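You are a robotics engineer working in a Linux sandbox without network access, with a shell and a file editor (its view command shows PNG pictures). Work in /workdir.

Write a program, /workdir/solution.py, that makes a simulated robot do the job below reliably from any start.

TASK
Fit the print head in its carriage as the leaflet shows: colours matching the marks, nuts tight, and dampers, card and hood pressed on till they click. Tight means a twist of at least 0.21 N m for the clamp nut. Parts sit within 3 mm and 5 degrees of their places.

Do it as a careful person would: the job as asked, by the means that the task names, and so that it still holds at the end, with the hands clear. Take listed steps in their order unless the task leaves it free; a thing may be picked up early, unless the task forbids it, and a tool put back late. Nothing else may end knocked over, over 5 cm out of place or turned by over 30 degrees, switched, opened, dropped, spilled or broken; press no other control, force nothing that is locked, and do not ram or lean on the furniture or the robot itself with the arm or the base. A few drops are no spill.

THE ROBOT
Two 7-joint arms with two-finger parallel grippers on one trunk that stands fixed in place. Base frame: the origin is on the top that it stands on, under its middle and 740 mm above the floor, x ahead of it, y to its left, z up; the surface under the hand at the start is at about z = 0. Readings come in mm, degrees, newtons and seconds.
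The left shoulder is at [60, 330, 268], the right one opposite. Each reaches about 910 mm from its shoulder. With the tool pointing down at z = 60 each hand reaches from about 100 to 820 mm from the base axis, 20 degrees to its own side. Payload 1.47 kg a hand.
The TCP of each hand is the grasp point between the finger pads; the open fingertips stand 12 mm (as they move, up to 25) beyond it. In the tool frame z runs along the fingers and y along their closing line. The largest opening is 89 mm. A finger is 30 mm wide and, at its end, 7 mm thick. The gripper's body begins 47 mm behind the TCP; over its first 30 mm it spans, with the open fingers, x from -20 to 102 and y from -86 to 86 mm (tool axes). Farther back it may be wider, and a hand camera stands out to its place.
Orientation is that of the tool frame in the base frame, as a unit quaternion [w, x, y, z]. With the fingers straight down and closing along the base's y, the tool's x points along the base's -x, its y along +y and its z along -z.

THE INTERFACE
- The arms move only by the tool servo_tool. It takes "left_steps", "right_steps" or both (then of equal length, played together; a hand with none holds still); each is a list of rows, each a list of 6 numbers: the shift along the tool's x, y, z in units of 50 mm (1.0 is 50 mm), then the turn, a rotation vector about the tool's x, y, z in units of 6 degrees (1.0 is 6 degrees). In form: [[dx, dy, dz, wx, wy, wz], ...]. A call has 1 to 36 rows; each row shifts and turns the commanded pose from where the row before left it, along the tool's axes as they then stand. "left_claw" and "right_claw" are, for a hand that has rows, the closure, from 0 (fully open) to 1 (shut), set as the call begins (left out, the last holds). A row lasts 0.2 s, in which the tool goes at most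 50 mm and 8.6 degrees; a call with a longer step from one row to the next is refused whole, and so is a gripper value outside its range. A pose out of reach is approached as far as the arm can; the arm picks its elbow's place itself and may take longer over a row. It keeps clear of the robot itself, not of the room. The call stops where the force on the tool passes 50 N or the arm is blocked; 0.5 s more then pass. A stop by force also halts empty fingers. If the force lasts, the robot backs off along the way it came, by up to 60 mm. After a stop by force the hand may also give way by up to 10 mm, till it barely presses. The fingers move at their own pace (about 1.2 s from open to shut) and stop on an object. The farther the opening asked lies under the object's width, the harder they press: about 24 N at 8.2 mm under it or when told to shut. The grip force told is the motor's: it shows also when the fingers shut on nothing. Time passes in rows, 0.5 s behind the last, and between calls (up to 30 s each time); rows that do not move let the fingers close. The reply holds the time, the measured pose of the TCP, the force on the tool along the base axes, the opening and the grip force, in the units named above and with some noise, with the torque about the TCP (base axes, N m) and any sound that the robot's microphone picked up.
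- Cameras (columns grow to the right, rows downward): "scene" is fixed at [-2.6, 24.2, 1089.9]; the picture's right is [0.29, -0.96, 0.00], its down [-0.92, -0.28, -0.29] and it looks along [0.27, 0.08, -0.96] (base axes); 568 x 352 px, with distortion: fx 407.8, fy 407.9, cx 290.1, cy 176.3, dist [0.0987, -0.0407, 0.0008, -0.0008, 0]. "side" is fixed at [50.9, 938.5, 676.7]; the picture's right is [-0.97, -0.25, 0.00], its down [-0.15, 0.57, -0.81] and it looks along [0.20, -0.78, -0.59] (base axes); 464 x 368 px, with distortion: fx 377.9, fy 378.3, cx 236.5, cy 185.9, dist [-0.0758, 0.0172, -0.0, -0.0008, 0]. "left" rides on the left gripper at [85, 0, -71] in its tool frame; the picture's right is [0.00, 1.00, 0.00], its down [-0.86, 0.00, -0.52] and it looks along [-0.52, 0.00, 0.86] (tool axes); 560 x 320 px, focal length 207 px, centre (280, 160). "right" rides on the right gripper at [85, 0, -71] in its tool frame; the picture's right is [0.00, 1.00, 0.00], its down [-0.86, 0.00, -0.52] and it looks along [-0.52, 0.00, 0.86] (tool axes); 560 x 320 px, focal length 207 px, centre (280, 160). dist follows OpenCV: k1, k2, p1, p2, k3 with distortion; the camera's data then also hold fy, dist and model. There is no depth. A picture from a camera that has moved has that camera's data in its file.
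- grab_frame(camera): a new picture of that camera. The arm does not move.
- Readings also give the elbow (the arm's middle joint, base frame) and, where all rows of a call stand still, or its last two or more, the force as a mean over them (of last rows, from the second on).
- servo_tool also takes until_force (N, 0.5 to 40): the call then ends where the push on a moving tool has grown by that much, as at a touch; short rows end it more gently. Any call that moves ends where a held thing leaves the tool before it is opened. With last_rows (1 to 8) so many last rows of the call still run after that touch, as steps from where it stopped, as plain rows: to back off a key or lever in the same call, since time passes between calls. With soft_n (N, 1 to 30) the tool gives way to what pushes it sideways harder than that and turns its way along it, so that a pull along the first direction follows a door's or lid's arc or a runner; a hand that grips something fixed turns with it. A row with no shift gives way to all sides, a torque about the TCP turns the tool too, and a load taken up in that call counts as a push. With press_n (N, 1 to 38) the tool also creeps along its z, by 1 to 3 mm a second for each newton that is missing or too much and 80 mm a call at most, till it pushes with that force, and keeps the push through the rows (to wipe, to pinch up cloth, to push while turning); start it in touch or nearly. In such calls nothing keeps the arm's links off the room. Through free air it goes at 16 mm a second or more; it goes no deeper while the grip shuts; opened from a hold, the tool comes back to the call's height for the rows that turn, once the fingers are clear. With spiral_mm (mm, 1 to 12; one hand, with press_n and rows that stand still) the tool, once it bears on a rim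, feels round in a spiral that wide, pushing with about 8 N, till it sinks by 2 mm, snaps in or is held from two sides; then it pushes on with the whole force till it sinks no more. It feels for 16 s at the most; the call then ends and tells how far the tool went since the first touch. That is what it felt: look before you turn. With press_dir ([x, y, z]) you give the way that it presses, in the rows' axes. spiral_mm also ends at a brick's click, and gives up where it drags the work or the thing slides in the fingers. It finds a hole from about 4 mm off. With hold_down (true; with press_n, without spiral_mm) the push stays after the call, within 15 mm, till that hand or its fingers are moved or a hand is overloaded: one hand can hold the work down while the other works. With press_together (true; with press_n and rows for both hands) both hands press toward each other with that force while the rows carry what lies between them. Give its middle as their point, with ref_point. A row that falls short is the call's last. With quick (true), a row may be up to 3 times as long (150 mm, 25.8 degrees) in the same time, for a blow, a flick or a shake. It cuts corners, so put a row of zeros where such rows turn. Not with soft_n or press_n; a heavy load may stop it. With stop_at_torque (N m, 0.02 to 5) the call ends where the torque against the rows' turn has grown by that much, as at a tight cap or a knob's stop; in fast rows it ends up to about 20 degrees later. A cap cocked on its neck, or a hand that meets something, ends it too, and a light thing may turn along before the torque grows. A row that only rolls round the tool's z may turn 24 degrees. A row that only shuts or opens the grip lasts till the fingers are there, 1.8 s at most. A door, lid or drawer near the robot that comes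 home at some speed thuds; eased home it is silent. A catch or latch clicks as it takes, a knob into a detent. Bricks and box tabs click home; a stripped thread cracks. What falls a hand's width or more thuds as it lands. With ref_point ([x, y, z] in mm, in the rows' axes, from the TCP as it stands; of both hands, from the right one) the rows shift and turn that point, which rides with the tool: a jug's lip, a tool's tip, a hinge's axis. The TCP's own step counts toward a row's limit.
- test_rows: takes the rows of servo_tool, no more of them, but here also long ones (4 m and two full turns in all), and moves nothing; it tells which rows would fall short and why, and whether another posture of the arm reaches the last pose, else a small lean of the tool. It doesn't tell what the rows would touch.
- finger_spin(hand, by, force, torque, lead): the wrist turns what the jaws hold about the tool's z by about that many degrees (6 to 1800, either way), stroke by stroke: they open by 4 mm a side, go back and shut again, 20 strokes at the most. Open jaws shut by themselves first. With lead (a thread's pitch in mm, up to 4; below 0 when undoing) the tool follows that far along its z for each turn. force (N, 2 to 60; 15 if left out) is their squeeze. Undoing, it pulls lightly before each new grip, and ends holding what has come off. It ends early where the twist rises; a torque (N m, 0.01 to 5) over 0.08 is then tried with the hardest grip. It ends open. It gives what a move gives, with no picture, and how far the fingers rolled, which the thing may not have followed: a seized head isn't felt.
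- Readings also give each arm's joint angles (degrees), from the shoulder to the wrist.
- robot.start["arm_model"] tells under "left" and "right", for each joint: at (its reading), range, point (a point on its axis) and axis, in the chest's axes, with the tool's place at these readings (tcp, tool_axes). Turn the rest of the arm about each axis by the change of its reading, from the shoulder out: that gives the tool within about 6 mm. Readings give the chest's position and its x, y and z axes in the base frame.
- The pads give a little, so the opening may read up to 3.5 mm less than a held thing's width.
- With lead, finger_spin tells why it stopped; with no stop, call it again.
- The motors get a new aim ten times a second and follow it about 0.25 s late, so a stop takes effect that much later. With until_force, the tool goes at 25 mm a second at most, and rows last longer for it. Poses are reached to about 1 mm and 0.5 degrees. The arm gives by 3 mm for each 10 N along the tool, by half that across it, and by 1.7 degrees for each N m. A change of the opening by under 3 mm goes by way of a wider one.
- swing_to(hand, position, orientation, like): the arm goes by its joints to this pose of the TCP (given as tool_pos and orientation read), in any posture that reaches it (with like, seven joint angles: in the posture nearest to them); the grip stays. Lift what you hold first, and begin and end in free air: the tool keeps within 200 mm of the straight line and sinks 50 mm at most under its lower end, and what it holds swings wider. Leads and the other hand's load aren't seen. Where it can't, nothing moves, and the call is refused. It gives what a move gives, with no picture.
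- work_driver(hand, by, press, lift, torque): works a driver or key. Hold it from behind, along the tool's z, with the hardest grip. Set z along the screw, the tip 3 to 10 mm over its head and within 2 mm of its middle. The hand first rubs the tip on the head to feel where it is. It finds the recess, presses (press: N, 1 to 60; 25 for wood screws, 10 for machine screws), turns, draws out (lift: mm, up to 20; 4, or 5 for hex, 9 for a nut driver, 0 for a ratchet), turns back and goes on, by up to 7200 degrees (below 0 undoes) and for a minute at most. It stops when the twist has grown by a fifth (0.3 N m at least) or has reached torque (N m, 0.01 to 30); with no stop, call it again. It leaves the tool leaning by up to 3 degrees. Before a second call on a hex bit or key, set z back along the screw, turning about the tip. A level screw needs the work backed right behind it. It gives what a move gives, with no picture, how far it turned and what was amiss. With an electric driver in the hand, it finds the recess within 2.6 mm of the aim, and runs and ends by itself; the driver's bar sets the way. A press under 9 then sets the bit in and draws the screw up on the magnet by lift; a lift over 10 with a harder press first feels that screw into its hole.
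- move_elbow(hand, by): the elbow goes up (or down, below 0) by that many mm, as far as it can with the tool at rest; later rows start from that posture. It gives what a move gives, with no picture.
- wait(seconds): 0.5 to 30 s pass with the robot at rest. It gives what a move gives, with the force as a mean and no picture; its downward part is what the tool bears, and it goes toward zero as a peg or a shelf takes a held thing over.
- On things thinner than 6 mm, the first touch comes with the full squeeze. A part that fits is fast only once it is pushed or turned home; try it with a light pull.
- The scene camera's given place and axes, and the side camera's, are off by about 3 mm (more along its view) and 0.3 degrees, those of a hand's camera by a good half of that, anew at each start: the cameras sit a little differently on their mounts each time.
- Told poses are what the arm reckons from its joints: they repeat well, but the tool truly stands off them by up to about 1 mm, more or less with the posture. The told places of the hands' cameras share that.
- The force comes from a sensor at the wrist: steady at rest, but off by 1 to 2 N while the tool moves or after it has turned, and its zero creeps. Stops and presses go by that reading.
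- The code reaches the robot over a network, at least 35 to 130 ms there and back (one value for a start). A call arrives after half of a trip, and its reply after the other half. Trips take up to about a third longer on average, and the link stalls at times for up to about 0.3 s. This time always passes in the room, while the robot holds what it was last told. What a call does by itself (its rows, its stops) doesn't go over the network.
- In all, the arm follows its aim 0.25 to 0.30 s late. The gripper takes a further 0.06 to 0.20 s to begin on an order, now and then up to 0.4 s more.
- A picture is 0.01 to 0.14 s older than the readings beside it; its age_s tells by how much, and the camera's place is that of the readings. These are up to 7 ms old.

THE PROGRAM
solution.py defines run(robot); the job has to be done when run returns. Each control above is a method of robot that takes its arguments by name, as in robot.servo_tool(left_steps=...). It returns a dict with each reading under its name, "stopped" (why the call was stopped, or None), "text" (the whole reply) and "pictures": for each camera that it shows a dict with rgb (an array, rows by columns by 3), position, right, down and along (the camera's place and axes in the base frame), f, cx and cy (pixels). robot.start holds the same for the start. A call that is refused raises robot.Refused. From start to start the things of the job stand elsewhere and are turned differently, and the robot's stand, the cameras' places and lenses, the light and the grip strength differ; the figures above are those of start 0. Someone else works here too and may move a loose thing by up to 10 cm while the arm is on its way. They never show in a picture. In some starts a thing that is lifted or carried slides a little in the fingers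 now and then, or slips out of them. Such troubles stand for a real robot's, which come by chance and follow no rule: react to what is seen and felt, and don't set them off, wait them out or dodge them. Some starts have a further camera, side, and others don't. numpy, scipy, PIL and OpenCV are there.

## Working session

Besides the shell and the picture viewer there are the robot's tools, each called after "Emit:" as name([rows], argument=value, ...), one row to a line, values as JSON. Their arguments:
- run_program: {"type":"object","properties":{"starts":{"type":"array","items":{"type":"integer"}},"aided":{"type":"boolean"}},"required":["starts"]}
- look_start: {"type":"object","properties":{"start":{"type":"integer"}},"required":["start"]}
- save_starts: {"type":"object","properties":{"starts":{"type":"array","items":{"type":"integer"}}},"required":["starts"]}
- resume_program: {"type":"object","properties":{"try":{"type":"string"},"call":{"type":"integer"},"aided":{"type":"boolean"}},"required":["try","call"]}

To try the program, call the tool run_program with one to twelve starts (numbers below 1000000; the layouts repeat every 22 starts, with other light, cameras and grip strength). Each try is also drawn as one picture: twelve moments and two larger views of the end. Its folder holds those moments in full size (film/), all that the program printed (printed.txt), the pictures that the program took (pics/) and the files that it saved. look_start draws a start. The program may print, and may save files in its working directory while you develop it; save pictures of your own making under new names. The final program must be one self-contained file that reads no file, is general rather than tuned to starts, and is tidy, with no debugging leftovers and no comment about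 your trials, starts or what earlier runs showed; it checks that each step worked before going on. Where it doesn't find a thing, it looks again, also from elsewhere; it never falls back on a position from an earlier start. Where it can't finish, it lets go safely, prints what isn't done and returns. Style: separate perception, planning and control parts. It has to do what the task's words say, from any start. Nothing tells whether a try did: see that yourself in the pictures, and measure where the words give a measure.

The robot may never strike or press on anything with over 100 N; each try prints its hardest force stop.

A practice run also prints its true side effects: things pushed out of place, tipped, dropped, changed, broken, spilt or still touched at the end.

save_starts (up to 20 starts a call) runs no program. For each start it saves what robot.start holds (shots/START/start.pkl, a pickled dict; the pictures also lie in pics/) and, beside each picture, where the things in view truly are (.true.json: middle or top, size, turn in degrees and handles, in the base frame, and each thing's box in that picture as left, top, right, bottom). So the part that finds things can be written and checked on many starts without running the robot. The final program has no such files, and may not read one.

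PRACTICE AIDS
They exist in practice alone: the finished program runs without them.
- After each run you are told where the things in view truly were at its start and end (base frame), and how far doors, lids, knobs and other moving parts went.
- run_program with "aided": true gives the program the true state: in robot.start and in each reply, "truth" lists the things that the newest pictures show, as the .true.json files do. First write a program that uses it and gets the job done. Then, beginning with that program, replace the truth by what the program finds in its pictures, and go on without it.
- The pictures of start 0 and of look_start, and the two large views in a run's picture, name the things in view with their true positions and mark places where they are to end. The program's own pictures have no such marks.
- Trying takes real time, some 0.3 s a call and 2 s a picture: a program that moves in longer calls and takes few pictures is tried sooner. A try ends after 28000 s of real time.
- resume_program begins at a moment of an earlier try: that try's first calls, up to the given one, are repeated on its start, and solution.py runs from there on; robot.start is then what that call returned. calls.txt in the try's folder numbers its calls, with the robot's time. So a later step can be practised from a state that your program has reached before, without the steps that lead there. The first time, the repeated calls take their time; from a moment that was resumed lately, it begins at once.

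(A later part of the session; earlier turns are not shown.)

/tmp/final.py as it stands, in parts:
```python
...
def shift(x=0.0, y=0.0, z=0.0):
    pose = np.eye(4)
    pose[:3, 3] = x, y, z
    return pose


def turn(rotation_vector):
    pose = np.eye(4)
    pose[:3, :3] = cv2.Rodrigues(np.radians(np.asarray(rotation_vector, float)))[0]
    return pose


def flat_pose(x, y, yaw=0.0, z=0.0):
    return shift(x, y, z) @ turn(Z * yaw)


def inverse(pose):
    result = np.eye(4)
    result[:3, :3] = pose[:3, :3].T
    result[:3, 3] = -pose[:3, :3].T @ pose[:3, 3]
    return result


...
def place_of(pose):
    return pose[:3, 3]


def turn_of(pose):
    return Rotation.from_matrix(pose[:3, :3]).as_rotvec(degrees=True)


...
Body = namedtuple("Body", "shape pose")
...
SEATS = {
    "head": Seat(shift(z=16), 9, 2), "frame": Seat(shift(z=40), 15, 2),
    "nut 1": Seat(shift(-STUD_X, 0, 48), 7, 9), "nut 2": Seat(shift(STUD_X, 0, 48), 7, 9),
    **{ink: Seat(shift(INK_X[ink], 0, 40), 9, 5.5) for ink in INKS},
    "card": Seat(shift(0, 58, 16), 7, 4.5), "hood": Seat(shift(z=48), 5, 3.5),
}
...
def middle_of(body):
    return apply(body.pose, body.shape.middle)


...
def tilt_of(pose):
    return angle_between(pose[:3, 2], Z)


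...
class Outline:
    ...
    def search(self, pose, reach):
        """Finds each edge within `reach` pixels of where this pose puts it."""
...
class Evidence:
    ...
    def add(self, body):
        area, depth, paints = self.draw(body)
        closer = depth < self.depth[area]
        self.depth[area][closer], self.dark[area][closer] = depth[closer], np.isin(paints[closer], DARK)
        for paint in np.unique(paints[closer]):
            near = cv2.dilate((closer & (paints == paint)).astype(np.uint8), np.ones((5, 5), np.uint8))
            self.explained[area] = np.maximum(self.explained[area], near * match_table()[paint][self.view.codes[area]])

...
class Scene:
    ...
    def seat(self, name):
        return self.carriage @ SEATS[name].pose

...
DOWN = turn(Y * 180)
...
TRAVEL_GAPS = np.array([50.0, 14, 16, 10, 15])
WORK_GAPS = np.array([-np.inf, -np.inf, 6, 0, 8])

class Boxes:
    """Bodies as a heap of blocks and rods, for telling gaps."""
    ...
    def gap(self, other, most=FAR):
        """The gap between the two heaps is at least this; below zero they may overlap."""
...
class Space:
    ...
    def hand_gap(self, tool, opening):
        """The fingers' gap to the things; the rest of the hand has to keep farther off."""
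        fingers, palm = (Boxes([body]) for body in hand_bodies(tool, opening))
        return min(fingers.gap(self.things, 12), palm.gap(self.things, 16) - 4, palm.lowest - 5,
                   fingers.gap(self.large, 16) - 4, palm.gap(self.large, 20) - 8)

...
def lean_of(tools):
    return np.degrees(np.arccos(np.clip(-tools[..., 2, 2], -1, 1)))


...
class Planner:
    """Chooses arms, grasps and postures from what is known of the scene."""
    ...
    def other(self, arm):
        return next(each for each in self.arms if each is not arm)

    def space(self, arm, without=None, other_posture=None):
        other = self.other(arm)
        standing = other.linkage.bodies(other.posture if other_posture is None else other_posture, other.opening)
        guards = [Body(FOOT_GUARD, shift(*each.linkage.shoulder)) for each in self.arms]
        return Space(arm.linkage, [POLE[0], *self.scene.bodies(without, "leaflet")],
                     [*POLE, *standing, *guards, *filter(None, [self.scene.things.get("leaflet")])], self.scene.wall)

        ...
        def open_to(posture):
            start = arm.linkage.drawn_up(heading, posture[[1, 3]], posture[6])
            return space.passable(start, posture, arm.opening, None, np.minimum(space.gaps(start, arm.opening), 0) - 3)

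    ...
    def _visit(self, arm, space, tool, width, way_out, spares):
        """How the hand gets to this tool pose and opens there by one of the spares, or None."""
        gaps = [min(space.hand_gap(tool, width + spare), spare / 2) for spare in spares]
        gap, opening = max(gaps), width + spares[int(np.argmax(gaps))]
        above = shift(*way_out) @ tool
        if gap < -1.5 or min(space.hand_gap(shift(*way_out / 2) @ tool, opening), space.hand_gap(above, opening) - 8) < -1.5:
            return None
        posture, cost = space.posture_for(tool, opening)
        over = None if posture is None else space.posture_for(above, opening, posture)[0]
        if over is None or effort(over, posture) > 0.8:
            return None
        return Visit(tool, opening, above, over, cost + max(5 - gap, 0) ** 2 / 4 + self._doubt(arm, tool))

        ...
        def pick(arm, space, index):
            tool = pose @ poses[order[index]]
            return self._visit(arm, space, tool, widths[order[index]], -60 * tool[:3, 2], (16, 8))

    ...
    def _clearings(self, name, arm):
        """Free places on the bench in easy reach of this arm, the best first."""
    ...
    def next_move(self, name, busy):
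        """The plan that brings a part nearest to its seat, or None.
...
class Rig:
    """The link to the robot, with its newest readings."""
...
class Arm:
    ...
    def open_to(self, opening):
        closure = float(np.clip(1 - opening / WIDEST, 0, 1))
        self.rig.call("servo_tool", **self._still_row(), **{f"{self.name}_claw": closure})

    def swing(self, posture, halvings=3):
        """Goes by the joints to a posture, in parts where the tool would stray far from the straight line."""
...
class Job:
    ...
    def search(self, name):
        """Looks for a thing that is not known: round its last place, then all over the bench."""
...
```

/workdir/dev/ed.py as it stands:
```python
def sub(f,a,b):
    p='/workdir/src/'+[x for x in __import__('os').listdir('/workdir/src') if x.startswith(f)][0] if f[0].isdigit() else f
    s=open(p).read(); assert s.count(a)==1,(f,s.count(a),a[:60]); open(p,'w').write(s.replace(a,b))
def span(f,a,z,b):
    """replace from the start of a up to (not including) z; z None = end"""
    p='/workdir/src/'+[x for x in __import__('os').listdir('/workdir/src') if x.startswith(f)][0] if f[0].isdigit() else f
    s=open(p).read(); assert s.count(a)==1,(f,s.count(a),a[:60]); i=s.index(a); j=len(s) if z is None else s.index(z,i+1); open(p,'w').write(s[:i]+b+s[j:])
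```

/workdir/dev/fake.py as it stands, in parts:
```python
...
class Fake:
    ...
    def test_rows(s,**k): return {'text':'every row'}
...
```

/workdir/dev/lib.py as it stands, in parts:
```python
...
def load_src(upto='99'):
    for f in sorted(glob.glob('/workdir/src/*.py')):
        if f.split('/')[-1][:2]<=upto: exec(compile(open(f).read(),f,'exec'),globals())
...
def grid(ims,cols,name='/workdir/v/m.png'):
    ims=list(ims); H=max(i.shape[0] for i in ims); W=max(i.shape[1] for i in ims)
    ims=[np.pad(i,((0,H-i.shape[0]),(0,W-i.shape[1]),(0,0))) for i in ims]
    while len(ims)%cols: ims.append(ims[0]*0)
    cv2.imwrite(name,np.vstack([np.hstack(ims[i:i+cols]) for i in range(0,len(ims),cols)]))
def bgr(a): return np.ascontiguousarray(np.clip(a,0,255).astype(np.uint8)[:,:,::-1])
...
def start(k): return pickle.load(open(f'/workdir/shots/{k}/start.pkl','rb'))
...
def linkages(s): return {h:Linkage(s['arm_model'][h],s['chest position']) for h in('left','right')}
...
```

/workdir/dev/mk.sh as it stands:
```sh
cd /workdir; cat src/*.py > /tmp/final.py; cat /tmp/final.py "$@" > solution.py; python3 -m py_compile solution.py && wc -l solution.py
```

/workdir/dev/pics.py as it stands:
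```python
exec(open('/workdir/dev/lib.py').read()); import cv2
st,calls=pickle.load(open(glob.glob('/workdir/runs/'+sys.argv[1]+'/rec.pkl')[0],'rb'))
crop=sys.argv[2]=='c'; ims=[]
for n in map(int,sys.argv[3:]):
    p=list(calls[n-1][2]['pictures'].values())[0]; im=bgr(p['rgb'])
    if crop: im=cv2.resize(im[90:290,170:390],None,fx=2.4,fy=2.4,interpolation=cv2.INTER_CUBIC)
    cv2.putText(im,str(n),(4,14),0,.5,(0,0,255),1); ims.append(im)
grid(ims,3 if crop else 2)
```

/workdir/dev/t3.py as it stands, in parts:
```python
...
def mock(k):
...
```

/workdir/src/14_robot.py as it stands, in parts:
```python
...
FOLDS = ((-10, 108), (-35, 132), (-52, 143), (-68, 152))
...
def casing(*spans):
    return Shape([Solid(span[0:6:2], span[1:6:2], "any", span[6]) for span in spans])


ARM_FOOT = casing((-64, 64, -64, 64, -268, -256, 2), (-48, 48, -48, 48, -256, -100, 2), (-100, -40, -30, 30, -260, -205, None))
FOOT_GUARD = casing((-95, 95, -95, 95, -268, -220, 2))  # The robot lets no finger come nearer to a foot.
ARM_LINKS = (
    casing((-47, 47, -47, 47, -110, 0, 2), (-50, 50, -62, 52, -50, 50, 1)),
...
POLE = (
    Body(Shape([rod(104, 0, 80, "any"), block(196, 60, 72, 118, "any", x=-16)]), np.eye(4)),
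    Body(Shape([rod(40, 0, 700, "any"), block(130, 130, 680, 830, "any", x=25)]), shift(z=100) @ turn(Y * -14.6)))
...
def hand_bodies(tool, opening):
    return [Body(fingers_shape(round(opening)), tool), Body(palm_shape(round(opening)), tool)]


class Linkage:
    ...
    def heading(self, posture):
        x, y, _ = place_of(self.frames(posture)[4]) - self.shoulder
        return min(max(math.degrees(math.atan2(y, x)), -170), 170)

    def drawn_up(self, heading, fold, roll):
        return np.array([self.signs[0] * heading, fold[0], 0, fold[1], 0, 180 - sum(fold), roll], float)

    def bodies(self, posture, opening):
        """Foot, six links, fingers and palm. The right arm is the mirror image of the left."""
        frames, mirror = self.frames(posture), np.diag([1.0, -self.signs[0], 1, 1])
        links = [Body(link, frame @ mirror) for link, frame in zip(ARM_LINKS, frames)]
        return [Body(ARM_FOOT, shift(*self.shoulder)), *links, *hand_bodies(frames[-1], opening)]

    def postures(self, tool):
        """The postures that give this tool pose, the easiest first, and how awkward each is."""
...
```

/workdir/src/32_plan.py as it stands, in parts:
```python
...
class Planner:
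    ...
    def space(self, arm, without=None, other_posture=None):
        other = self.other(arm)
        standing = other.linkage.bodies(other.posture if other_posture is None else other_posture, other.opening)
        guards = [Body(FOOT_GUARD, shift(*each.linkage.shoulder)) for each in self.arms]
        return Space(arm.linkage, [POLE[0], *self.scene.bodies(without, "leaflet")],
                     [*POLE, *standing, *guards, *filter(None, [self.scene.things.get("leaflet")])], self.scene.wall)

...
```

View /workdir/v/m.png

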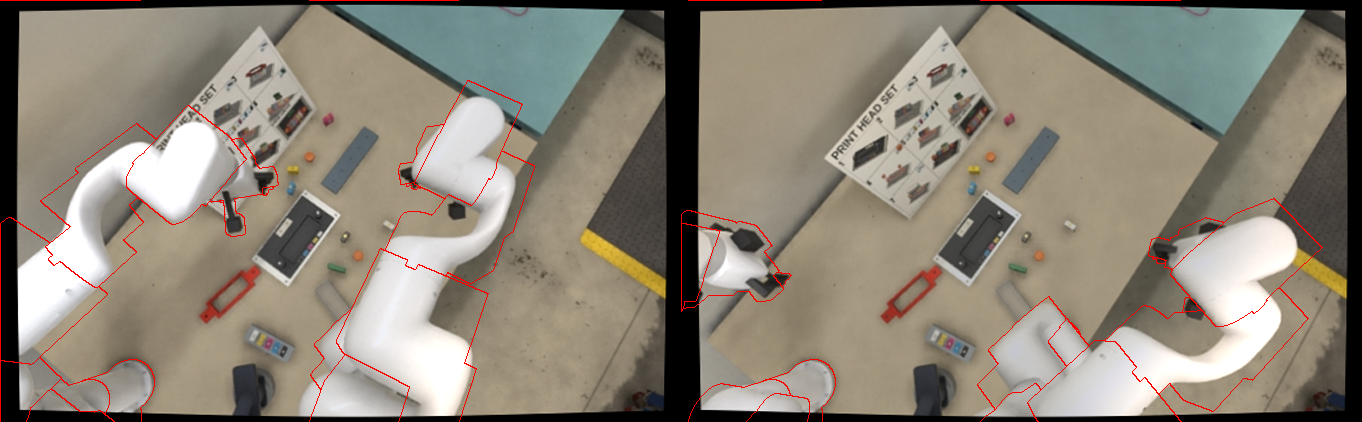

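```bash
cd /workdir && grep -c OFF runs/010_start*/trace.txt | tr '\n' ' '; grep -h OFF runs/010_start*/trace.txt | cut -c1-150 | sed 's/F(.*) op/op/' | head; show(){ grep -B$3 -A$4 "!! .*$2" runs/010_start$1/trace.txt | grep -v "pic \|carriage_in" | cut -c1-260; echo ------; }; show 10 "crooked" 16 12; show 10 "not fast" 12 32
```

```text
runs/010_start0/trace.txt:3 runs/010_start1/trace.txt:1 runs/010_start10/trace.txt:3 runs/010_start12/trace.txt:1 runs/010_start18/trace.txt:10 runs/010_start2/trace.txt:4 runs/010_start20/trace.txt:0 runs/010_start3/trace.txt:4 runs/010_start4/trace.txt:2 runs/010_start5/trace.txt:0 runs/010_start7/trace.txt:7 runs/010_start9/trace.txt:2   #75 swing l  t122 p(480.3,288.6,106.9) op88.4 q(13,2,-7,137,0,42,36) OFF(-7,2,13,137,-1,41,36)
  #288 swing r  t742 p(150.5,93.5,119.8) op88.8 q(67,2,11,134,-0,44,-72) OFF(75,2,2,134,-0,44,-72)
  #292 swing r  t750 p(165.7,84.4,101.5) op46.0 q(67,3,9,136,-1,41,123) OFF(55,4,20,136,-2,41,124)
  #266 swing r  t706 p(477.7,-461.0,120.3) op88.8 q(-28,3,11,133,-1,44,44) OFF(-43,3,26,133,-2,44,44)
  #468 swing l  t1052 p(500.1,258.6,119.4) op88.8 q(9,4,1,131,-0,45,39) OFF(-0,4,9,131,-1,45,40)
  #521 swing l  t1126 p(484.6,249.1,101.5) op30.0 q(22,4,-11,135,1,41,111) OFF(13,4,-2,135,0,41,112)
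  #536 swing l  t1152 p(483.6,248.0,101.2) op46.5 q(30,4,-20,135,2,41,111) OFF(21,4,-10,135,1,41,112)
  #241 swing l  t674 p(260.8,-85.9,187.3) op68.2 q(52,1,12,123,-0,56,-63) OFF(64,1,1,122,-0,56,-63)
  #69 swing l  t105 p(440.8,200.8,106.3) op88.4 q(40,-2,-21,141,-1,40,19) OFF(52,-2,-34,141,-2,41,20)
  #73 swing l  t111 p(422.7,201.2,82.7) op72.3 q(37,-2,-18,146,-1,36,93) OFF(25,-1,-5,145,-0,36,92)
  = judged  (194.7,384.0,16.5)y-154.0t0.1 L0.55 S0.48 M0.50 
 #52 servo l {'until_force': 15.0} t90 p(207.8,389.9,93.0) F(0.8,0.1,-2.7) op44.0  H=39.9 held(-14.4,-0.2,37.0)(-0.0,0.2,0.1)
 #53 swing l  t91 p(207.8,389.9,128.4) F(-0.2,0.0,-2.0) op44.0 q(36,-35,-40,159,152,-52,-134)
 #54 swing_to REFUSED it found no way there; nothing moved
 #55 swing l  t93 p(373.6,444.4,164.1) F(-0.5,-0.2,-1.5) op44.0 q(32,-32,-30,160,115,-29,-74)
 #56 swing_to REFUSED it found no way there; nothing moved
 #57 swing l  t95 p(439.7,409.9,198.2) F(-0.6,-0.8,-2.1) op44.0 q(28,-30,-23,160,96,-16,-43)
 #58 swing l  t96 p(475.4,345.3,217.2) F(-0.7,-0.3,-1.4) op44.0 q(26,-29,-18,160,78,-5,-14)
 #59 swing l  t100 p(340.1,234.5,109.0) F(-0.5,-0.2,-1.8) op44.0 q(15,-23,4,161,2,42,107)
 = bring  None 
 > insert 
  = judged  (340.3,220.0,88.6)y-90.2t0.3 L0.00 S0.08 M0.03 
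  = judged  (340.3,220.0,88.6)y-90.2t0.3 L0.00 S0.08 M0.03 
  = judged  (340.7,218.9,83.2)y-90.2t12.0 L0.33 S0.58 M0.48 
  = slid head (340.7,218.9,83.2)y-90.2t12.0 
  !! line_up Mishap the head is crooked in the fingers
 > put_back 
  #62 servo l {'until_force': 15.0} t102 p(340.6,234.3,109.6) F(-0.2,-0.1,-1.3) op44.0  H=51.5 held(-12.0,0.1,42.1)(-0.0,-12.0,0.1)
  #63 swing l  t106 p(474.0,356.6,214.0) F(-0.1,-0.1,-1.3) op44.0 q(22,-28,-15,160,76,-4,-13)
  #64 swing_to REFUSED it found no way there; nothing moved
  #65 swing_to REFUSED it found no way there; nothing moved
  #66 swing l  t107 p(437.1,422.8,197.7) F(-0.4,0.6,-1.4) op44.0 q(25,-29,-22,159,99,-16,-48)
  #67 swing l  t108 p(369.2,456.0,165.5) F(-0.1,-0.1,-2.1) op44.0 q(27,-30,-26,159,116,-28,-76)
  #68 swing l  t111 p(207.4,389.1,132.5) F(-0.3,0.5,-1.5) op44.0 q(32,-33,-37,159,155,-52,-138)
  #69 swing l  t112 p(208.1,389.5,97.4) F(1.9,0.8,-0.3) op44.0 q(34,-27,-41,161,154,-43,-138)
  = bring  None 
  > set_down 
------
  = slid nut 2 None 
  #208 servo r {'until_force': 5.0} t476 p(340.5,135.1,88.7) F(0.1,0.1,-0.7) op27.5  H=11.0 held(0.3,0.1,29.7)(0.0,-0.0,-0.0)
  = line_up  (341.1,135.1,77.6)(0.0,-0.0,-0.1) 
  #209 servo r {'until_force': 5.0} t478 p(341.1,135.8,84.1) F(-0.4,-0.1,0.6) op27.5  stopped in row 6 (right hand): TOUCH H=6.4 held(0.3,0.1,29.7)(0.0,-0.0,-0.0)
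 > finish 
  #210 finge r {'by': 1800, 'force': 20, 'torque': 0.3, 'lead': 1.0} t543 p(341.7,134.4,83.5) F(0.9,-0.1,0.0) op42.0  fingers rolled: 1120.0 strokes: 7
  #211 finge r {'by': 1800, 'force': 20, 'torque': 0.3, 'lead': 1.0} t608 p(340.7,134.4,83.4) F(1.7,-0.7,0.2) op41.5  fingers rolled: 498.0 strokes: 9
  #212 finge r {'by': 1800, 'force': 20, 'torque': 0.3, 'lead': 1.0} t666 p(341.3,134.9,82.9) F(-0.8,0.6,-0.3) op41.5  fingers rolled: 571.0 strokes: 6 stopped: the twist at the wrist rose to the torque asked for
  = tighten  False 
  #213 servo r {'right_claw': 0.55} t667 p(341.3,134.9,82.9) F(-0.9,0.5,-0.4) op40.5 
  #214 servo r {'until_force': 15.0} t670 p(341.7,135.2,143.8) F(-0.1,0.0,-0.4) op40.5 
  !! finish Mishap the nut 2 is not fast
 > put_back 
 > locate nut 2
  #215 swing r  t671 p(350.5,150.6,162.7) F(-0.1,-0.2,-0.2) op40.5 q(56,21,4,101,-2,59,-0)
  #216 servo r {'right_claw': 0.0} t673 p(350.3,150.7,162.7) F(0.2,-0.2,-0.2) op88.8 
  #219 swing r  t677 p(357.5,125.9,162.9) F(-0.5,-0.4,-0.2) op88.8 q(53,18,4,106,-1,57,88)
  = judged  (340.8,135.8,57.8)y142.1t0.9 L0.83 S0.61 M0.61 
  = judged  (340.1,135.6,57.0)y25.1t2.0 L0.83 S0.59 M0.60 
  = judged  (338.1,134.7,59.5)y82.6t48.6 L0.82 S0.56 M0.57 
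  = judged  (338.3,134.5,58.5)y121.9t34.2 L0.82 S0.52 M0.55 
  = judged  (341.3,135.7,58.0)y147.7t5.0 L0.83 S0.53 M0.55 
  = judged  (340.5,135.6,57.3)y142.1t0.0 L0.83 S0.61 M0.61 
  = examine nut (340.5,135.6,57.3)y13.2t0.0 L0.83 S0.61 M0.61 
 = next_move nut 2 plan[nut 2 right c3.6 lean0/0 g(0.0,0.0,30.0) op44/40] 
 > take 
  #222 servo r {'right_claw': 0.51} t681 p(357.5,125.8,162.9) F(-0.5,-0.1,0.0) op44.0 
  #223 swing r  t684 p(340.3,135.7,137.3) F(1.2,-0.5,0.0) op44.0 q(56,20,3,107,-1,53,-44)
  = judged  (340.3,135.9,57.3)y13.2t0.0 L0.78 S0.56 M0.57 
  = follow nut 2 (340.3,135.9,57.3)y13.2t0.0 
  #227 servo r {'until_force': 5.0} t688 p(340.5,135.6,78.1) F(0.0,-0.2,-0.1) op44.0 
  #228 servo r {'right_claw': 1.0} t690 p(340.7,135.5,78.0) F(1.0,0.9,0.1) op27.5 
  = judged  (340.6,135.9,57.3)y13.2t0.0 L0.38 S0.17 M0.22 
 > finish 
  #231 finge r {'by': 1800, 'force': 20, 'torque': 0.3, 'lead': 1.0} t704 p(341.1,135.6,77.8) F(-0.6,0.2,-0.2) op42.5  fingers rolled: 21.0 strokes: 2 stopped: the twist at the wrist rose to the torque asked for
  = tighten  True 
  #232 servo r {'right_claw': 0.55} t706 p(341.1,135.5,77.8) F(-0.6,0.1,-0.1) op39.5 
  #233 servo r {'until_force': 15.0} t709 p(340.9,135.4,138.1) F(-0.4,-0.3,0.0) op39.5 
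  = judged  (341.0,135.9,57.7)y0.0t0.0 L0.76 S0.66 M0.64 
------
```

```bash
cd /workdir && show(){ grep -B$3 -A$4 "!! .*$2" runs/010_start$1/trace.txt | grep -v "carriage_in" | cut -c1-200; echo ------; }; show 18 "missed" 9 3; show 18 "way of the hood" 20 2;  show 7 "met something" 26 14
```

```text
  #134 servo l {'left_claw': 0.51} t353 p(413.5,32.2,109.8) F(0.3,-0.3,-0.4) op44.6 
  #135 swing l  t356 p(405.5,15.3,90.2) F(0.2,0.3,0.1) op44.6 q(42,11,0,128,-0,41,-35)
  #137 pic left
  = judged  (404.9,14.1,9.7)y-78.0t0.0 L0.91 S0.66 M0.64 
  = follow nut 2 (404.9,14.1,9.7)y-78.0t0.0 
  #139 servo l {'until_force': 5.0} t360 p(405.4,14.2,30.3) F(-0.1,-0.1,-0.7) op44.6 
  #140 servo l {'left_claw': 1.0} t362 p(405.5,14.2,30.4) F(0.0,-0.3,-0.4) op0.0 
  #141 servo l {'left_claw': 0.51} t363 p(405.4,14.2,30.4) F(0.0,-0.2,-0.4) op43.6 
  #142 servo l {'until_force': 15.0} t366 p(405.2,14.9,89.8) F(0.2,-0.4,-0.2) op43.6 
  !! take Mishap the fingers missed the nut 2
 > put_back 
 > locate nut 2
  #143 swing l  t368 p(404.8,-3.5,110.0) F(-0.1,0.1,-0.2) op43.6 q(35,11,9,124,-3,45,-44)
------
  #489 servo l {'left_claw': 0.27} t1028 p(492.2,437.7,119.5) F(-0.4,-0.1,1.0) op64.7 
  #490 swing l  t1030 p(474.7,437.4,93.1) F(-0.1,-0.3,0.6) op64.7 q(-8,5,-6,136,1,39,-24)
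  #492 pic left
  = judged  (475.0,437.4,19.0)y171.0t0.0 L0.70 S0.69 M0.66 
  = follow hood (475.0,437.4,19.0)y171.0t0.0 
  #494 servo l {'until_force': 5.0} t1034 p(475.1,437.2,33.1) F(-0.5,0.1,0.0) op64.7 
  #495 servo l {'left_claw': 1.0} t1036 p(475.3,437.1,33.3) F(-0.7,-0.3,-0.1) op48.8 
  #497 pic left
  = judged  (475.7,437.0,19.0)y171.2t0.1 L0.56 S0.59 M0.58 
 #498 servo l {'until_force': 15.0} t1041 p(474.9,437.0,89.8) F(0.0,0.0,-0.3) op48.8  H=8.5 held(0.5,0.1,33.3)(0.0,0.0,-0.1)
 #499 swing l  t1042 p(288.9,169.5,136.9) F(0.3,-0.1,-1.0) op48.8 q(33,-32,2,162,2,50,-56)
 = bring  None 
 > insert 
  #501 pic left
  = judged  (289.4,169.1,122.7)y90.2t0.2 L-0.12 S0.14 M0.00 
  = judged  (289.2,169.1,119.1)y90.2t0.2 L-0.08 S0.20 M0.00 
  = judged  (289.4,176.4,111.2)y90.2t2.2 L-0.01 S0.33 M0.00 
  = slid hood None 
  #502 servo l {'until_force': 5.0} t1046 p(289.3,169.5,108.3) F(0.2,0.3,-0.3) op48.8  stopped in row 8 (left hand): TOUCH H=27.0 held(0.5,0.1,33.3)(0.0,0.0,-0.1)
  !! line_up Mishap something is in the way of the hood
 > put_back 
  #503 servo l {'until_force': 15.0} t1048 p(289.5,169.6,137.0) F(-0.1,-0.1,-0.7) op48.8  H=55.7 held(0.5,0.1,33.3)(0.0,0.0,-0.1)
------
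  #113 servo l {'left_claw': 0.37} t164 p(339.6,219.5,52.2) F(-0.4,-0.1,-0.3) op56.4 
  #114 servo l {'until_force': 15.0} t167 p(340.0,219.7,111.8) F(0.1,0.0,-0.3) op56.4 
  #116 pic left
  = judged  (339.7,219.2,32.5)y-89.7t0.0 L0.69 S0.74 M0.69 
  = follow head (339.7,219.2,32.5)y-89.7t0.0 
 = advance head None [3s]
> fit frame
 > locate frame
  #117 swing l  t171 p(270.7,632.6,106.0) F(0.0,0.3,-0.2) op56.4 q(-47,-8,-9,148,-2,40,-24)
  #118 servo l {'left_claw': 0.0} t172 p(270.9,632.3,106.0) F(-0.1,0.2,-0.2) op88.8 
  #120 pic left
  #121 swing l  t176 p(246.1,639.3,106.7) F(0.3,0.0,-0.2) op88.8 q(-60,-9,1,149,0,40,61)
  #123 pic left
  = judged  (255.3,622.0,6.2)y-67.3t0.3 L0.93 S0.87 M0.77 
  = judged  (255.3,622.0,6.4)y-67.3t0.0 L0.93 S0.87 M0.77 
  = examine frame (255.3,622.0,6.4)y-67.3t0.0 L0.93 S0.87 M0.77 
 = next_move frame plan[frame left c3.7 lean0/0 g(0.0,0.0,22.8) op72/68] 
 > take 
  #124 servo l {'left_claw': 0.19} t179 p(246.1,639.2,106.6) F(0.1,0.0,-0.1) op72.1 
  #125 swing l  t184 p(255.7,622.1,82.7) F(0.0,-0.2,-0.2) op72.1 q(-56,-7,-0,152,0,35,-123)
  #127 pic left
  = judged  (255.0,621.8,6.4)y-67.3t0.0 L0.89 S0.85 M0.76 
  = follow frame (255.0,621.8,6.4)y-67.3t0.0 
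  #129 servo l {'until_force': 5.0} t189 p(255.9,622.8,30.8) F(0.2,0.2,1.5) op72.1  stopped in row 13 (left hand): TOUCH
  #130 servo l {'left_claw': 0.19} t190 p(255.8,622.8,30.9) F(0.6,0.6,1.4) op72.1 
  #131 servo l {'until_force': 15.0} t192 p(255.6,622.1,82.4) F(0.0,0.0,-0.2) op72.1 
  !! take Mishap the fingers met something on the way to the frame
 > put_back 
 > locate frame
  #132 swing l  t194 p(264.3,605.6,106.1) F(0.0,-0.4,0.1) op72.1 q(-47,-13,-6,152,-2,40,-112)
  #133 servo l {'left_claw': 0.0} t195 p(264.4,605.8,106.3) F(-0.2,0.0,-0.2) op88.8 
  #135 pic left
  #136 swing l  t199 p(271.3,631.7,106.8) F(-0.2,-0.1,-0.1) op88.8 q(-50,-8,-5,148,-1,40,-24)
  #138 pic left
  = judged  (258.2,621.9,11.8)y-66.3t8.6 L-0.57 S0.10 M0.00 
  = judged  (234.3,562.2,1.1)y110.8t179.3 L0.82 S0.71 M0.67 
  = judged  (234.3,562.2,6.1)y110.9t0.2 L0.88 S0.88 M0.77 
  = judged  (234.3,562.2,6.2)y110.9t0.2 L0.88 S0.88 M0.77 
  = judged  (234.4,562.2,4.5)y110.6t174.6 L0.76 S0.55 M0.57 
  = judged  (234.4,562.2,6.4)y110.8t0.0 L0.88 S0.87 M0.77 
  = examine frame (234.4,562.2,6.4)y110.8t0.0 L0.88 S0.87 M0.77 
------
```

```bash
cd /workdir && export OMP_NUM_THREADS=1 OPENBLAS_NUM_THREADS=1 && (python3 dev/collect.py runs/010_start{0,1,2,3,4,5} > /tmp/c1.log 2>&1 &) ; (python3 dev/collect.py runs/010_start{7,9,10,12,18} > /tmp/c2.log 2>&1 &) ; python3 dev/pics.py 010_start18 c 497 501 531; grep -h "= slid .*)y" runs/010_start*/trace.txt; grep -A12 "#503 " runs/010_start18/trace.txt | cut -c1-180
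```

```text
  = slid head (340.7,218.9,83.2)y-90.2t12.0 
  = slid card (344.9,170.2,88.7)y90.0t0.8 
   = slid hood (475.1,435.5,62.0)y171.0t0.3 
  = slid card (409.5,-129.5,93.1)y-45.3t0.3 
  = slid yellow (340.7,198.0,112.6)y-89.8t0.1 
  = slid head (368.0,-169.8,85.4)y-45.3t0.1 
  = slid head (340.7,216.7,87.6)y-90.2t0.4 
  #503 servo l {'until_force': 15.0} t1048 p(289.5,169.6,137.0) F(-0.1,-0.1,-0.7) op48.8  H=55.7 held(0.5,0.1,33.3)(0.0,0.0,-0.1)
  #504 swing l  t1051 p(474.7,436.0,92.6) F(-0.1,-0.2,0.6) op48.8 q(-3,5,-11,136,2,40,-25)
  = bring  None 
  > set_down 
   #506 pic left
   = judged  (475.3,435.6,78.2)y171.0t0.3 L-0.18 S0.14 M0.00 
   = judged  (475.1,435.5,62.0)y171.0t0.3 L0.07 S0.52 M0.26 
   = judged  (472.8,435.9,68.3)y171.0t9.9 L-0.04 S0.26 M0.00 
   = slid hood (475.1,435.5,62.0)y171.0t0.3 
   #507 servo l {'until_force': 5.0} t1055 p(474.0,436.9,61.4) F(-0.4,-0.1,-0.8) op48.8  H=-36.1 held(0.5,0.1,49.5)(0.0,0.0,-0.1)
   #508 servo l {'until_force': 5.0} t1057 p(474.6,437.5,54.5) F(-0.3,0.0,0.6) op48.8  stopped in row 6 (left hand): TOUCH H=-43.0 held(0.5,0.1,49.5)(0.0,0.0,-0.1)
   #509 servo l {'left_claw': 0.27} t1058 p(474.5,437.5,54.5) F(0.0,-0.1,0.0) op65.3 
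   #510 servo l {'until_force': 15.0} t1061 p(474.4,437.5,114.5) F(0.2,-0.1,0.1) op65.3 Traceback (most recent call last):
  File "/workdir/dev/pics.py", line 5, in <module>
    p=list(calls[n-1][2]['pictures'].values())[0]; im=bgr(p['rgb'])
      ~~~~~~~~~~~~~~~~~~~~~~~~~~~~~~~~~~~~~~~~^^^
IndexError: list index out of range
```

View /workdir/v/m.png

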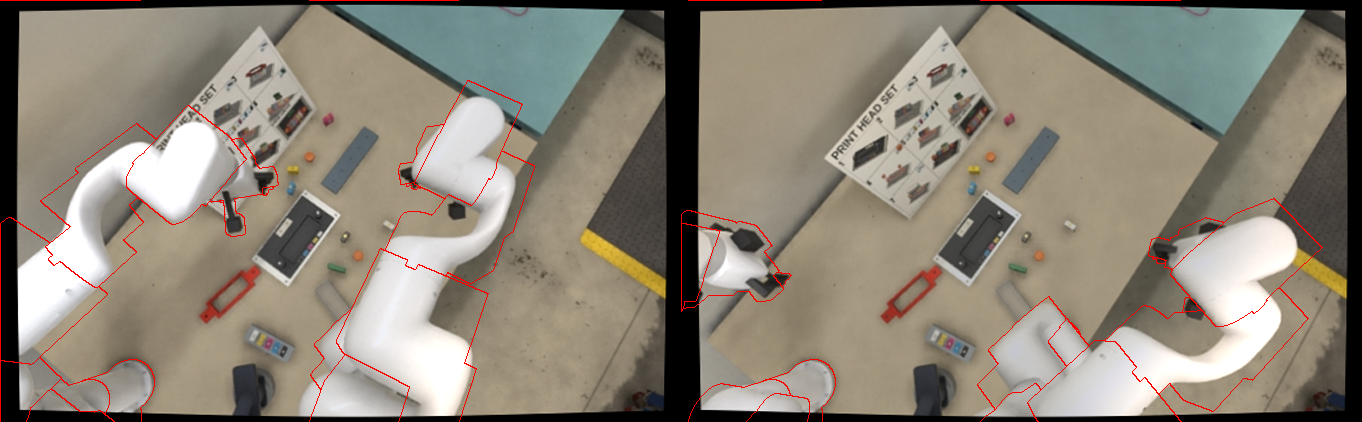

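```bash
cd /workdir && python3 - <<'EOF'
exec(open('/workdir/dev/lib.py').read()); import cv2
ims=[]
for run,ns in (('010_start18',(497,501,506)),('010_start1',(337,341,344))):
    st,calls=pickle.load(open(f'runs/{run}/rec.pkl','rb'))
    for n in ns:
        p=list(calls[n-1][2]['pictures'].values())[0]; im=bgr(p['rgb']); im=cv2.resize(im[70:290,160:400],None,fx=1.8,fy=1.8,interpolation=cv2.INTER_CUBIC); ims.append(im)
grid(ims,3)
EOF
```

```text
(no output)
```

View /workdir/v/m.png

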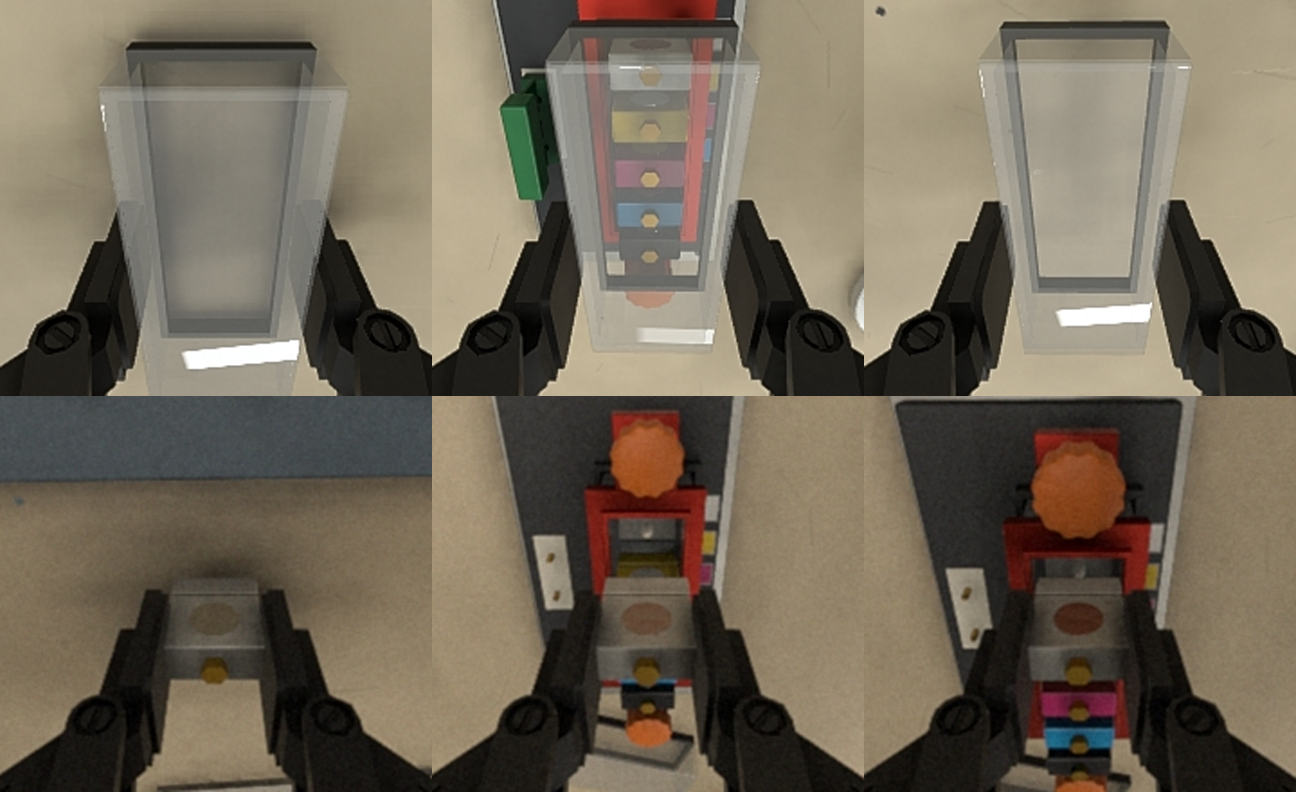

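```bash
cd /workdir && export OMP_NUM_THREADS=1 OPENBLAS_NUM_THREADS=1 && python3 - <<'EOF'
exec(open('/workdir/dev/ed.py').read())
sub('32','''        gap, opening = max(gaps), width + spares[int(np.argmax(gaps))]
''','''        gap, opening = min(max(gaps), space.hand_gap(tool, width)), width + spares[int(np.argmax(gaps))]
''')
sub('30','WORK_GAPS = np.array([-np.inf, -np.inf, 6, 0, 8])','WORK_GAPS = np.array([-np.inf, -np.inf, 10, 0, 10])')
EOF
cat > dev/x_keepout.py <<'EOF'
def run(robot):
    import re,pickle
    rig=Rig(robot); L,R=rig.arms; out=[]
    L.swing(L.linkage.drawn_up(L.linkage.heading(L.posture),FOLDS[1],0)); L.swing(L.linkage.drawn_up(100,FOLDS[1],0)); L.swing(L.linkage.drawn_up(160,FOLDS[0],0))
    R.swing(R.linkage.drawn_up(R.linkage.heading(R.posture),FOLDS[1],0)); R.swing(R.linkage.drawn_up(60,FOLDS[0],0))
    def rows(poses):
        ch=[inverse(a)@b for a,b in itertools.pairwise(poses)]
        return [np.r_[place_of(c)/50,turn_of(c)/6].tolist() for c in ch]
    for th in (-60,):
      for op in (44,88):
        R.open_to(op)
        for lean in (0,15,30,45,60):
            # r, z: of the fingertips' middle at an opening of 27
            P=lambda r,z: flat_pose(60,330,th)@shift(r,0,z)@turn(Y*lean)@turn(Z*180)@DOWN@shift(z=-24.8)
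            ps,_=R.linkage.postures(P(200,150))
            if not len(ps): continue
            try: R.swing(ps[0])
            except Mishap: continue
            for z in (4,10,16,30):
                z+=15*math.sin(math.radians(lean))
                rs=np.arange(140,60,-2)[:35]
                t=robot.test_rows(right_steps=rows([R.aim,P(200,z)]+[P(r,z) for r in rs]))['text']
                m=re.search(r'short: rows? (\d+)',t); r=rs[max(int(m[1])-2,0)] if m else 0
                out.append((op,th,lean,z,r,t,L.posture,P(r,z))); print(op,lean,round(z),r,t[t.find('('):][:70])
    pickle.dump(out,open('ko.pkl','wb'))
EOF
sh dev/mk.sh dev/x_keepout.py
```

```text
2065 solution.py
```

Emit:
run_program(starts=[14], aided=true)

```text
start 14: the program ran to its end; ended at 50 s after 60 calls; force stops 0; side effects: none; picture: runs/011_start14/film.png
truly, at the start (base frame, mm): print head middle [469.0, 483.0, 17.0], turned 70.0 degrees; clamp frame middle [312.0, 428.0, 7.0], turned -64.0 degrees; clamp nut middle [183.0, -92.0, 10.0], turned -1.0 degrees; clamp nut middle [112.0, 240.0, 10.0], turned -117.0 degrees; black damper middle [315.0, 11.0, 20.0], turned -80.0 degrees; cyan damper middle [170.0, 145.0, 20.0], turned -178.0 degrees; magenta damper middle [105.0, 103.0, 20.0], turned 145.0 degrees; yellow damper middle [115.0, 45.0, 20.0], turned -48.0 degrees; white damper middle [184.0, 251.0, 20.0], turned 40.0 degrees; driver card middle [247.0, 257.0, 23.0], turned -166.0 degrees; damper hood middle [637.0, 280.0, 19.0], turned 128.0 degrees; print head leaflet middle [497.0, -66.0, 133.0], turned -139.0 degrees
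truly, at the end (base frame, mm): print head middle [469.0, 483.0, 17.0], turned 70.0 degrees; clamp frame middle [312.0, 428.0, 7.0], turned -64.0 degrees; clamp nut middle [183.0, -92.0, 10.0], turned -1.0 degrees; clamp nut middle [112.0, 240.0, 10.0], turned -117.0 degrees; black damper middle [315.0, 11.0, 20.0], turned -80.0 degrees; cyan damper middle [170.0, 145.0, 20.0], turned -178.0 degrees; magenta damper middle [105.0, 103.0, 20.0], turned 145.0 degrees; yellow damper middle [115.0, 45.0, 20.0], turned -48.0 degrees; white damper middle [184.0, 251.0, 20.0], turned 40.0 degrees; driver card middle [247.0, 257.0, 23.0], turned -166.0 degrees; damper hood middle [637.0, 280.0, 19.0], turned 128.0 degrees; peg board middle [148.0, -14.0, 8.0], turned -135.0 degrees; print head leaflet middle [497.0, -66.0, 133.0], turned -139.0 degrees
44 0 4 116 (row 14: the arm would meet the robot's body; short by 4.0 mm and 0.0 
44 0 10 116 (row 14: the arm would meet the robot's body; short by 4.0 mm and 0.0 
44 0 16 116 (row 14: the arm would meet the robot's body; short by 4.0 mm and 0.0 
44 0 30 116 (row 14: the arm would meet the robot's body; short by 4.0 mm and 0.0 
44 15 8 86 (row 29: the arm would meet the robot's body; short by 3.0 mm and 0.0 
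44 15 14 86 (row 29: the arm would meet the robot's body; short by 3.0 mm and 0.0 
44 15 20 86 (row 29: the arm would meet the robot's body; short by 3.0 mm and 0.0 
44 15 34 86 (row 29: the arm would meet the robot's body; short by 3.0 mm and 0.0 
44 30 12 74 (row 35: the arm would meet the robot's body; short by 5.0 mm and 0.0 
44 30 18 78 (row 33: the arm would meet the robot's body; short by 4.0 mm and 0.0 
44 30 24 82 (row 31: the arm would meet the robot's body; short by 4.0 mm and 0.0 
44 30 38 84 (row 30: the arm would meet the robot's body; short by 3.0 mm and 0.0 
44 45 15 74 (row 35: the arm would meet the robot's body; short by 4.0 mm and 0.0 
44 45 21 80 (row 32: the arm would meet the robot's body; short by 4.0 mm and 0.0 
44 45 27 80 (row 32: the arm would meet the robot's body; short by 5.0 mm and 0.0 
44 45 41 80 (row 32: the arm would meet the robot's body; short by 5.0 mm and 0.0 
44 60 17 74 (row 35: the arm would meet the robot's body; short by 5.0 mm and 0.0 
44 60 23 78 (row 33: the arm would meet the robot's body; short by 3.0 mm and 0.0 
44 60 29 78 (row 33: the arm would meet the robot's body; short by 3.0 mm and 0.0 
44 60 43 78 (row 33: the arm would meet the robot's body; short by 3.0 mm and 0.0 
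88 0 4 116 (row 14: the arm would meet the robot's body; short by 4.0 mm and 0.0 
88 0 10 116 (row 14: the arm would meet the robot's body; short by 4.0 mm and 0.0 
88 0 16 116 (row 14: the arm would meet the robot's body; short by 4.0 mm and 0.0 
88 0 30 116 (row 14: the arm would meet the robot's body; short by 4.0 mm and 0.0 
88 15 8 86 (row 29: the arm would meet the robot's body; short by 3.0 mm and 0.0 
88 15 14 86 (row 29: the arm would meet the robot's body; short by 3.0 mm and 0.0 
88 15 20 86 (row 29: the arm would meet the robot's body; short by 3.0 mm and 0.0 
88 15 34 86 (row 29: the arm would meet the robot's body; short by 3.0 mm and 0.0 
88 30 12 0 h
88 30 18 0 h
88 30 24 0 h
88 30 38 0 h
88 45 15 0 h
88 45 21 0 h
88 45 27 0 h
88 45 41 0 h
88 60 17 0 h
88 60 23 0 h
88 60 29 0 h
88 60 43 0 h
```

```bash
cd /workdir && export OMP_NUM_THREADS=1 OPENBLAS_NUM_THREADS=1 && python3 - <<'EOF'
exec(open('/workdir/dev/ed.py').read())
span('14','ARM_FOOT = casing','ARM_LINKS = (','''ARM_FOOT = casing((-64, 64, -64, 64, -268, -235, 2), (-58, 58, -58, 58, -235, -175, 2),
                  (-50, 50, -50, 50, -175, -100, 2), (-100, -40, -30, 30, -260, -205, None))
''')
sub('32','''        guards = [Body(FOOT_GUARD, shift(*each.linkage.shoulder)) for each in self.arms]
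''','')
sub('32','[*POLE, *standing, *guards, *filter','[*POLE, *standing, *filter')
EOF
cat > /tmp/a.py <<'EOF'
exec(open('/workdir/dev/lib.py').read()); load_src('39'); import collections
K=linkages(start(0)); d=collections.defaultdict(list)
for op,cx,cy,th,rel,z,r,t,q in pickle.load(open('runs/009_start3/ko.pkl','rb')):
    if r and cy>=0:
        T=flat_pose(cx,cy,th)@shift(r+3.5,0,z)@turn(Z*(180+rel))@DOWN
        d[(cy,th,op,rel)].append(round(Boxes(hand_bodies(T,op)).gap(Boxes([*POLE,*K['left'].bodies(q,88)]))))
for op,th,lean,z,r,t,q,T in pickle.load(open('runs/011_start14/ko.pkl','rb')):
    if r: d[(999,th,op,lean)].append(round(Boxes(hand_bodies(shift(1.8,-3)@T,op)).gap(Boxes([*POLE,*K['left'].bodies(q,88)]))))
print('; '.join(f'{k} {d[k]}' for k in sorted(d)))
EOF
python3 /tmp/a.py; cat /tmp/c1.log /tmp/c2.log; ls runs/010*/cases.pkl | wc -l
```

```text
(0, -40, 36, 0) [-36, -39, -30]; (0, -40, 36, 30) [-36, -36, -36]; (0, -40, 36, 60) [-30, -33, -40]; (0, -40, 36, 90) [-22, -22, -22, -20]; (0, -40, 72, 0) [-36, -39, -30]; (0, -40, 72, 30) [-36, -36, -32]; (0, -40, 72, 60) [-28, -37, -34, -28]; (0, -40, 72, 90) [-25, -25, -28, -18]; (0, 10, 36, 0) [-36, -41, -33]; (0, 10, 36, 30) [-36, -41, -28]; (0, 10, 36, 60) [-36, -40, -29]; (0, 10, 36, 90) [-36, -39, -39, -24]; (0, 10, 72, 0) [-36, -41, -33]; (0, 10, 72, 30) [-36, -41, -28]; (0, 10, 72, 60) [-32, -34, -28, -19]; (0, 10, 72, 90) [-28, -37, -34, -28]; (330, -80, 36, 0) [10, 10, 10, 14]; (330, -80, 36, 30) [6, 6, 6, 5]; (330, -80, 36, 60) [7, 7, 5, 1]; (330, -80, 36, 90) [10, 10, 10, 7]; (330, -80, 72, 0) [10, 10, 10, 14]; (330, -80, 72, 30) [6, 6, 6, 5]; (330, -80, 72, 60) [0, 0, -7, -1]; (330, -80, 72, 90) [8, 4, 0, 8]; (330, -45, 36, 0) [10, 18, 26, 40]; (330, -45, 36, 30) [1, 13, 25, 40]; (330, -45, 36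, 60) [15, 15, 15, 31]; (330, -45, 36, 90) [22, 22, 18, 35]; (330, -45, 72, 0) [11, 14, 30, 40]; (330, -45, 72, 30) [5, 13, 25, 40]; (330, -45, 72, 60) [10, 10, 4, 24]; (330, -45, 72, 90) [16, 16, 4, 20]; (330, -5, 36, 0) [38, 40, 40, 40]; (330, -5, 36, 30) [33, 40, 40, 40]; (330, -5, 36, 60) [33, 40, 40, 40]; (330, -5, 36, 90) [30, 38, 40, 40]; (330, -5, 72, 0) [38, 40, 40, 40]; (330, -5, 72, 30) [33, 40, 40, 40]; (330, -5, 72, 60) [18, 26, 34, 40]; (330, -5, 72, 90) [20, 20, 28, 40]; (999, -60, 44, 0) [10, 10, 10, 10]; (999, -60, 44, 15) [9, 9, 9, 9]; (999, -60, 44, 30) [5, 9, 12, 17]; (999, -60, 44, 45) [7, 13, 13, 19]; (999, -60, 44, 60) [11, 14, 17, 20]; (999, -60, 88, 0) [10, 10, 10, 10]; (999, -60, 88, 15) [9, 9, 9, 9]
4
```

```bash
cd /workdir && export OMP_NUM_THREADS=1 OPENBLAS_NUM_THREADS=1 && while pgrep -f collect.py >/dev/null; do sleep 3; [ $(ls runs/010*/cases.pkl | wc -l) -ge 11 ] && break; done; (python3 dev/t3.py 14 13 20 5 3 6 > /tmp/p1.log 2>&1 &); python3 dev/t3.py 8 11 15 17 19 21; sleep 10; cat /tmp/p1.log /tmp/c1.log /tmp/c2.log
```

```text
8 blR2:3. cy>R10/30/30(17s):. ma>R4/0/0:22. ma>R4/0/0:232. ma>R5/0/0:. wh>L8/30/30(15s):. 55
11 wh>R11/30/30(15s):2.3 whR5:.3 caR6:332.2 46
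15 nu>L11/30/30(7s):. yeR6(4s):. wh>L8/0/0(22s):33.2 whR8:. caR9f:235.3 56
17 blL11f:2. caR9:23.2 17
19 nu>L11/30/30(10s):.3 nuL6:.4 nuL10f:. caR3:3. 29
21 15
14 nu>R12/15/15(8s):22. maR8:2. ye>R6/30/30(9s):. whR9:2.2 36
13 heL8f:. nuL14f:. cy>L18/60/30f:3.3 maR9:22. ye>R6/0/0:2.2 ye>R6/0/0:222. ye>R6/0/0:22. caR3:324.2 26
20 heL9:32.2 frR6:32. 20
5 he>R14/30/30(4s):2.2 20
3 frR12:. nuL8:. 10
6 nuR9(4s):2. blR5:3222. maR11f(3s):22.3 26
```

```bash
cd /workdir && export OMP_NUM_THREADS=1 OPENBLAS_NUM_THREADS=1 && cat > /tmp/a.py <<'EOF'
exec(open('/workdir/dev/t3.py').read().split("if __name__")[0])
for k,n in((8,'magenta'),(13,'yellow')):
    sc,arms=mock(k); P=Planner(sc,arms)
    for m in SEATS:
        if m==n: break
        sc.things[m]=Body(sc.things[m].shape,sc.seat(m)); sc.fitted.add(m)
    print(k,{m:(middle_of(b).round().tolist(),round(tilt_of(b.pose))) for m,b in sc.things.items() if m not in sc.fitted})
    for i in range(3):
        print(' clearings',[(a.name,np.round(P._clearings(n,a))[:,:2].tolist()) for a in arms])
        p=P.next_move(n,arms[1]); print(' ',p.name,p.arm.name,round(p.cost,1),place_of(p.target),'top',p.target[:3,2],'x',p.target[:3,0],lean_of(p.pick.tool),lean_of(p.put.tool))
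        sc.things[p.name]=Body(sc.things[p.name].shape,p.target); P.other(p.arm).posture=p.parking; p.arm.posture=p.put.posture
EOF
python3 /tmp/a.py
```

```text
8 {'carriage': ([337.0, 187.0, 28.0], 0), 'magenta': ([233.0, 87.0, 7.0], 90), 'yellow': ([174.0, -143.0, 20.0], 0), 'white': ([155.0, 256.0, 20.0], 0), 'card': ([263.0, -18.0, 23.0], 0), 'hood': ([611.0, 269.0, 19.0], 0), 'leaflet': ([490.0, -80.0, 104.0], 62), 'peg board': ([148.0, -14.0, 8.0], 0)}
 clearings [('left', [[482.0, 388.0], [460.0, 494.0], [-218.0, 27.0]]), ('right', [[121.0, 112.0], [-70.0, 133.0], [-218.0, 27.0]])]
  magenta right 4.4 [120.94 132.02   6.95] top [-0. -1.  0.] x [-0. -0. -1.] 0.0 0.0
 clearings [('left', [[-218.0, 27.0], [-70.0, -121.0], [-112.0, 133.0]]), ('right', [[121.0, 112.0], [-70.0, 133.0], [-218.0, 27.0]])]
  magenta right 4.3 [120.94 132.02   6.95] top [-0. -1.  0.] x [-0. -0. -1.] 0.0 0.0
 clearings [('left', [[-218.0, 27.0], [-70.0, -121.0], [-112.0, 133.0]]), ('right', [[121.0, 112.0], [-70.0, 133.0], [-218.0, 27.0]])]
  magenta right 4.3 [120.94 132.02   6.95] top [-0. -1.  0.] x [-0. -0. -1.] 0.0 0.0
13 {'carriage': ([337.0, 187.0, 28.0], 0), 'yellow': ([273.0, 52.0, 7.0], 90), 'white': ([282.0, -69.0, 20.0], 0), 'card': ([41.0, 119.0, 23.0], 0), 'hood': ([422.0, 510.0, 19.0], 0), 'leaflet': ([565.0, -32.0, 104.0], 62), 'peg board': ([148.0, -14.0, 8.0], 0)}
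 clearings [('left', [[206.0, -142.0], [482.0, 388.0], [269.0, -206.0]]), ('right', [[-112.0, 133.0], [291.0, -185.0], [-218.0, 27.0]])]
  yellow right 5.7 [ 310.49 -184.81    6.95] top [-1.  0.  0.] x [-0.  0. -1.] 0.0 0.0
 clearings [('left', [[206.0, -142.0], [269.0, -206.0], [-70.0, -121.0]]), ('right', [[291.0, -185.0], [227.0, -121.0], [-218.0, 27.0]])]
  yellow right 5.8 [ 310.49 -184.81    6.95] top [-1.  0.  0.] x [-0.  0. -1.] 0.0 0.0
 clearings [('left', [[206.0, -142.0], [269.0, -206.0], [-70.0, -121.0]]), ('right', [[291.0, -185.0], [227.0, -121.0], [-218.0, 27.0]])]
  yellow right 5.8 [ 310.49 -184.81    6.95] top [-1.  0.  0.] x [-0.  0. -1.] 0.0 0.0
```

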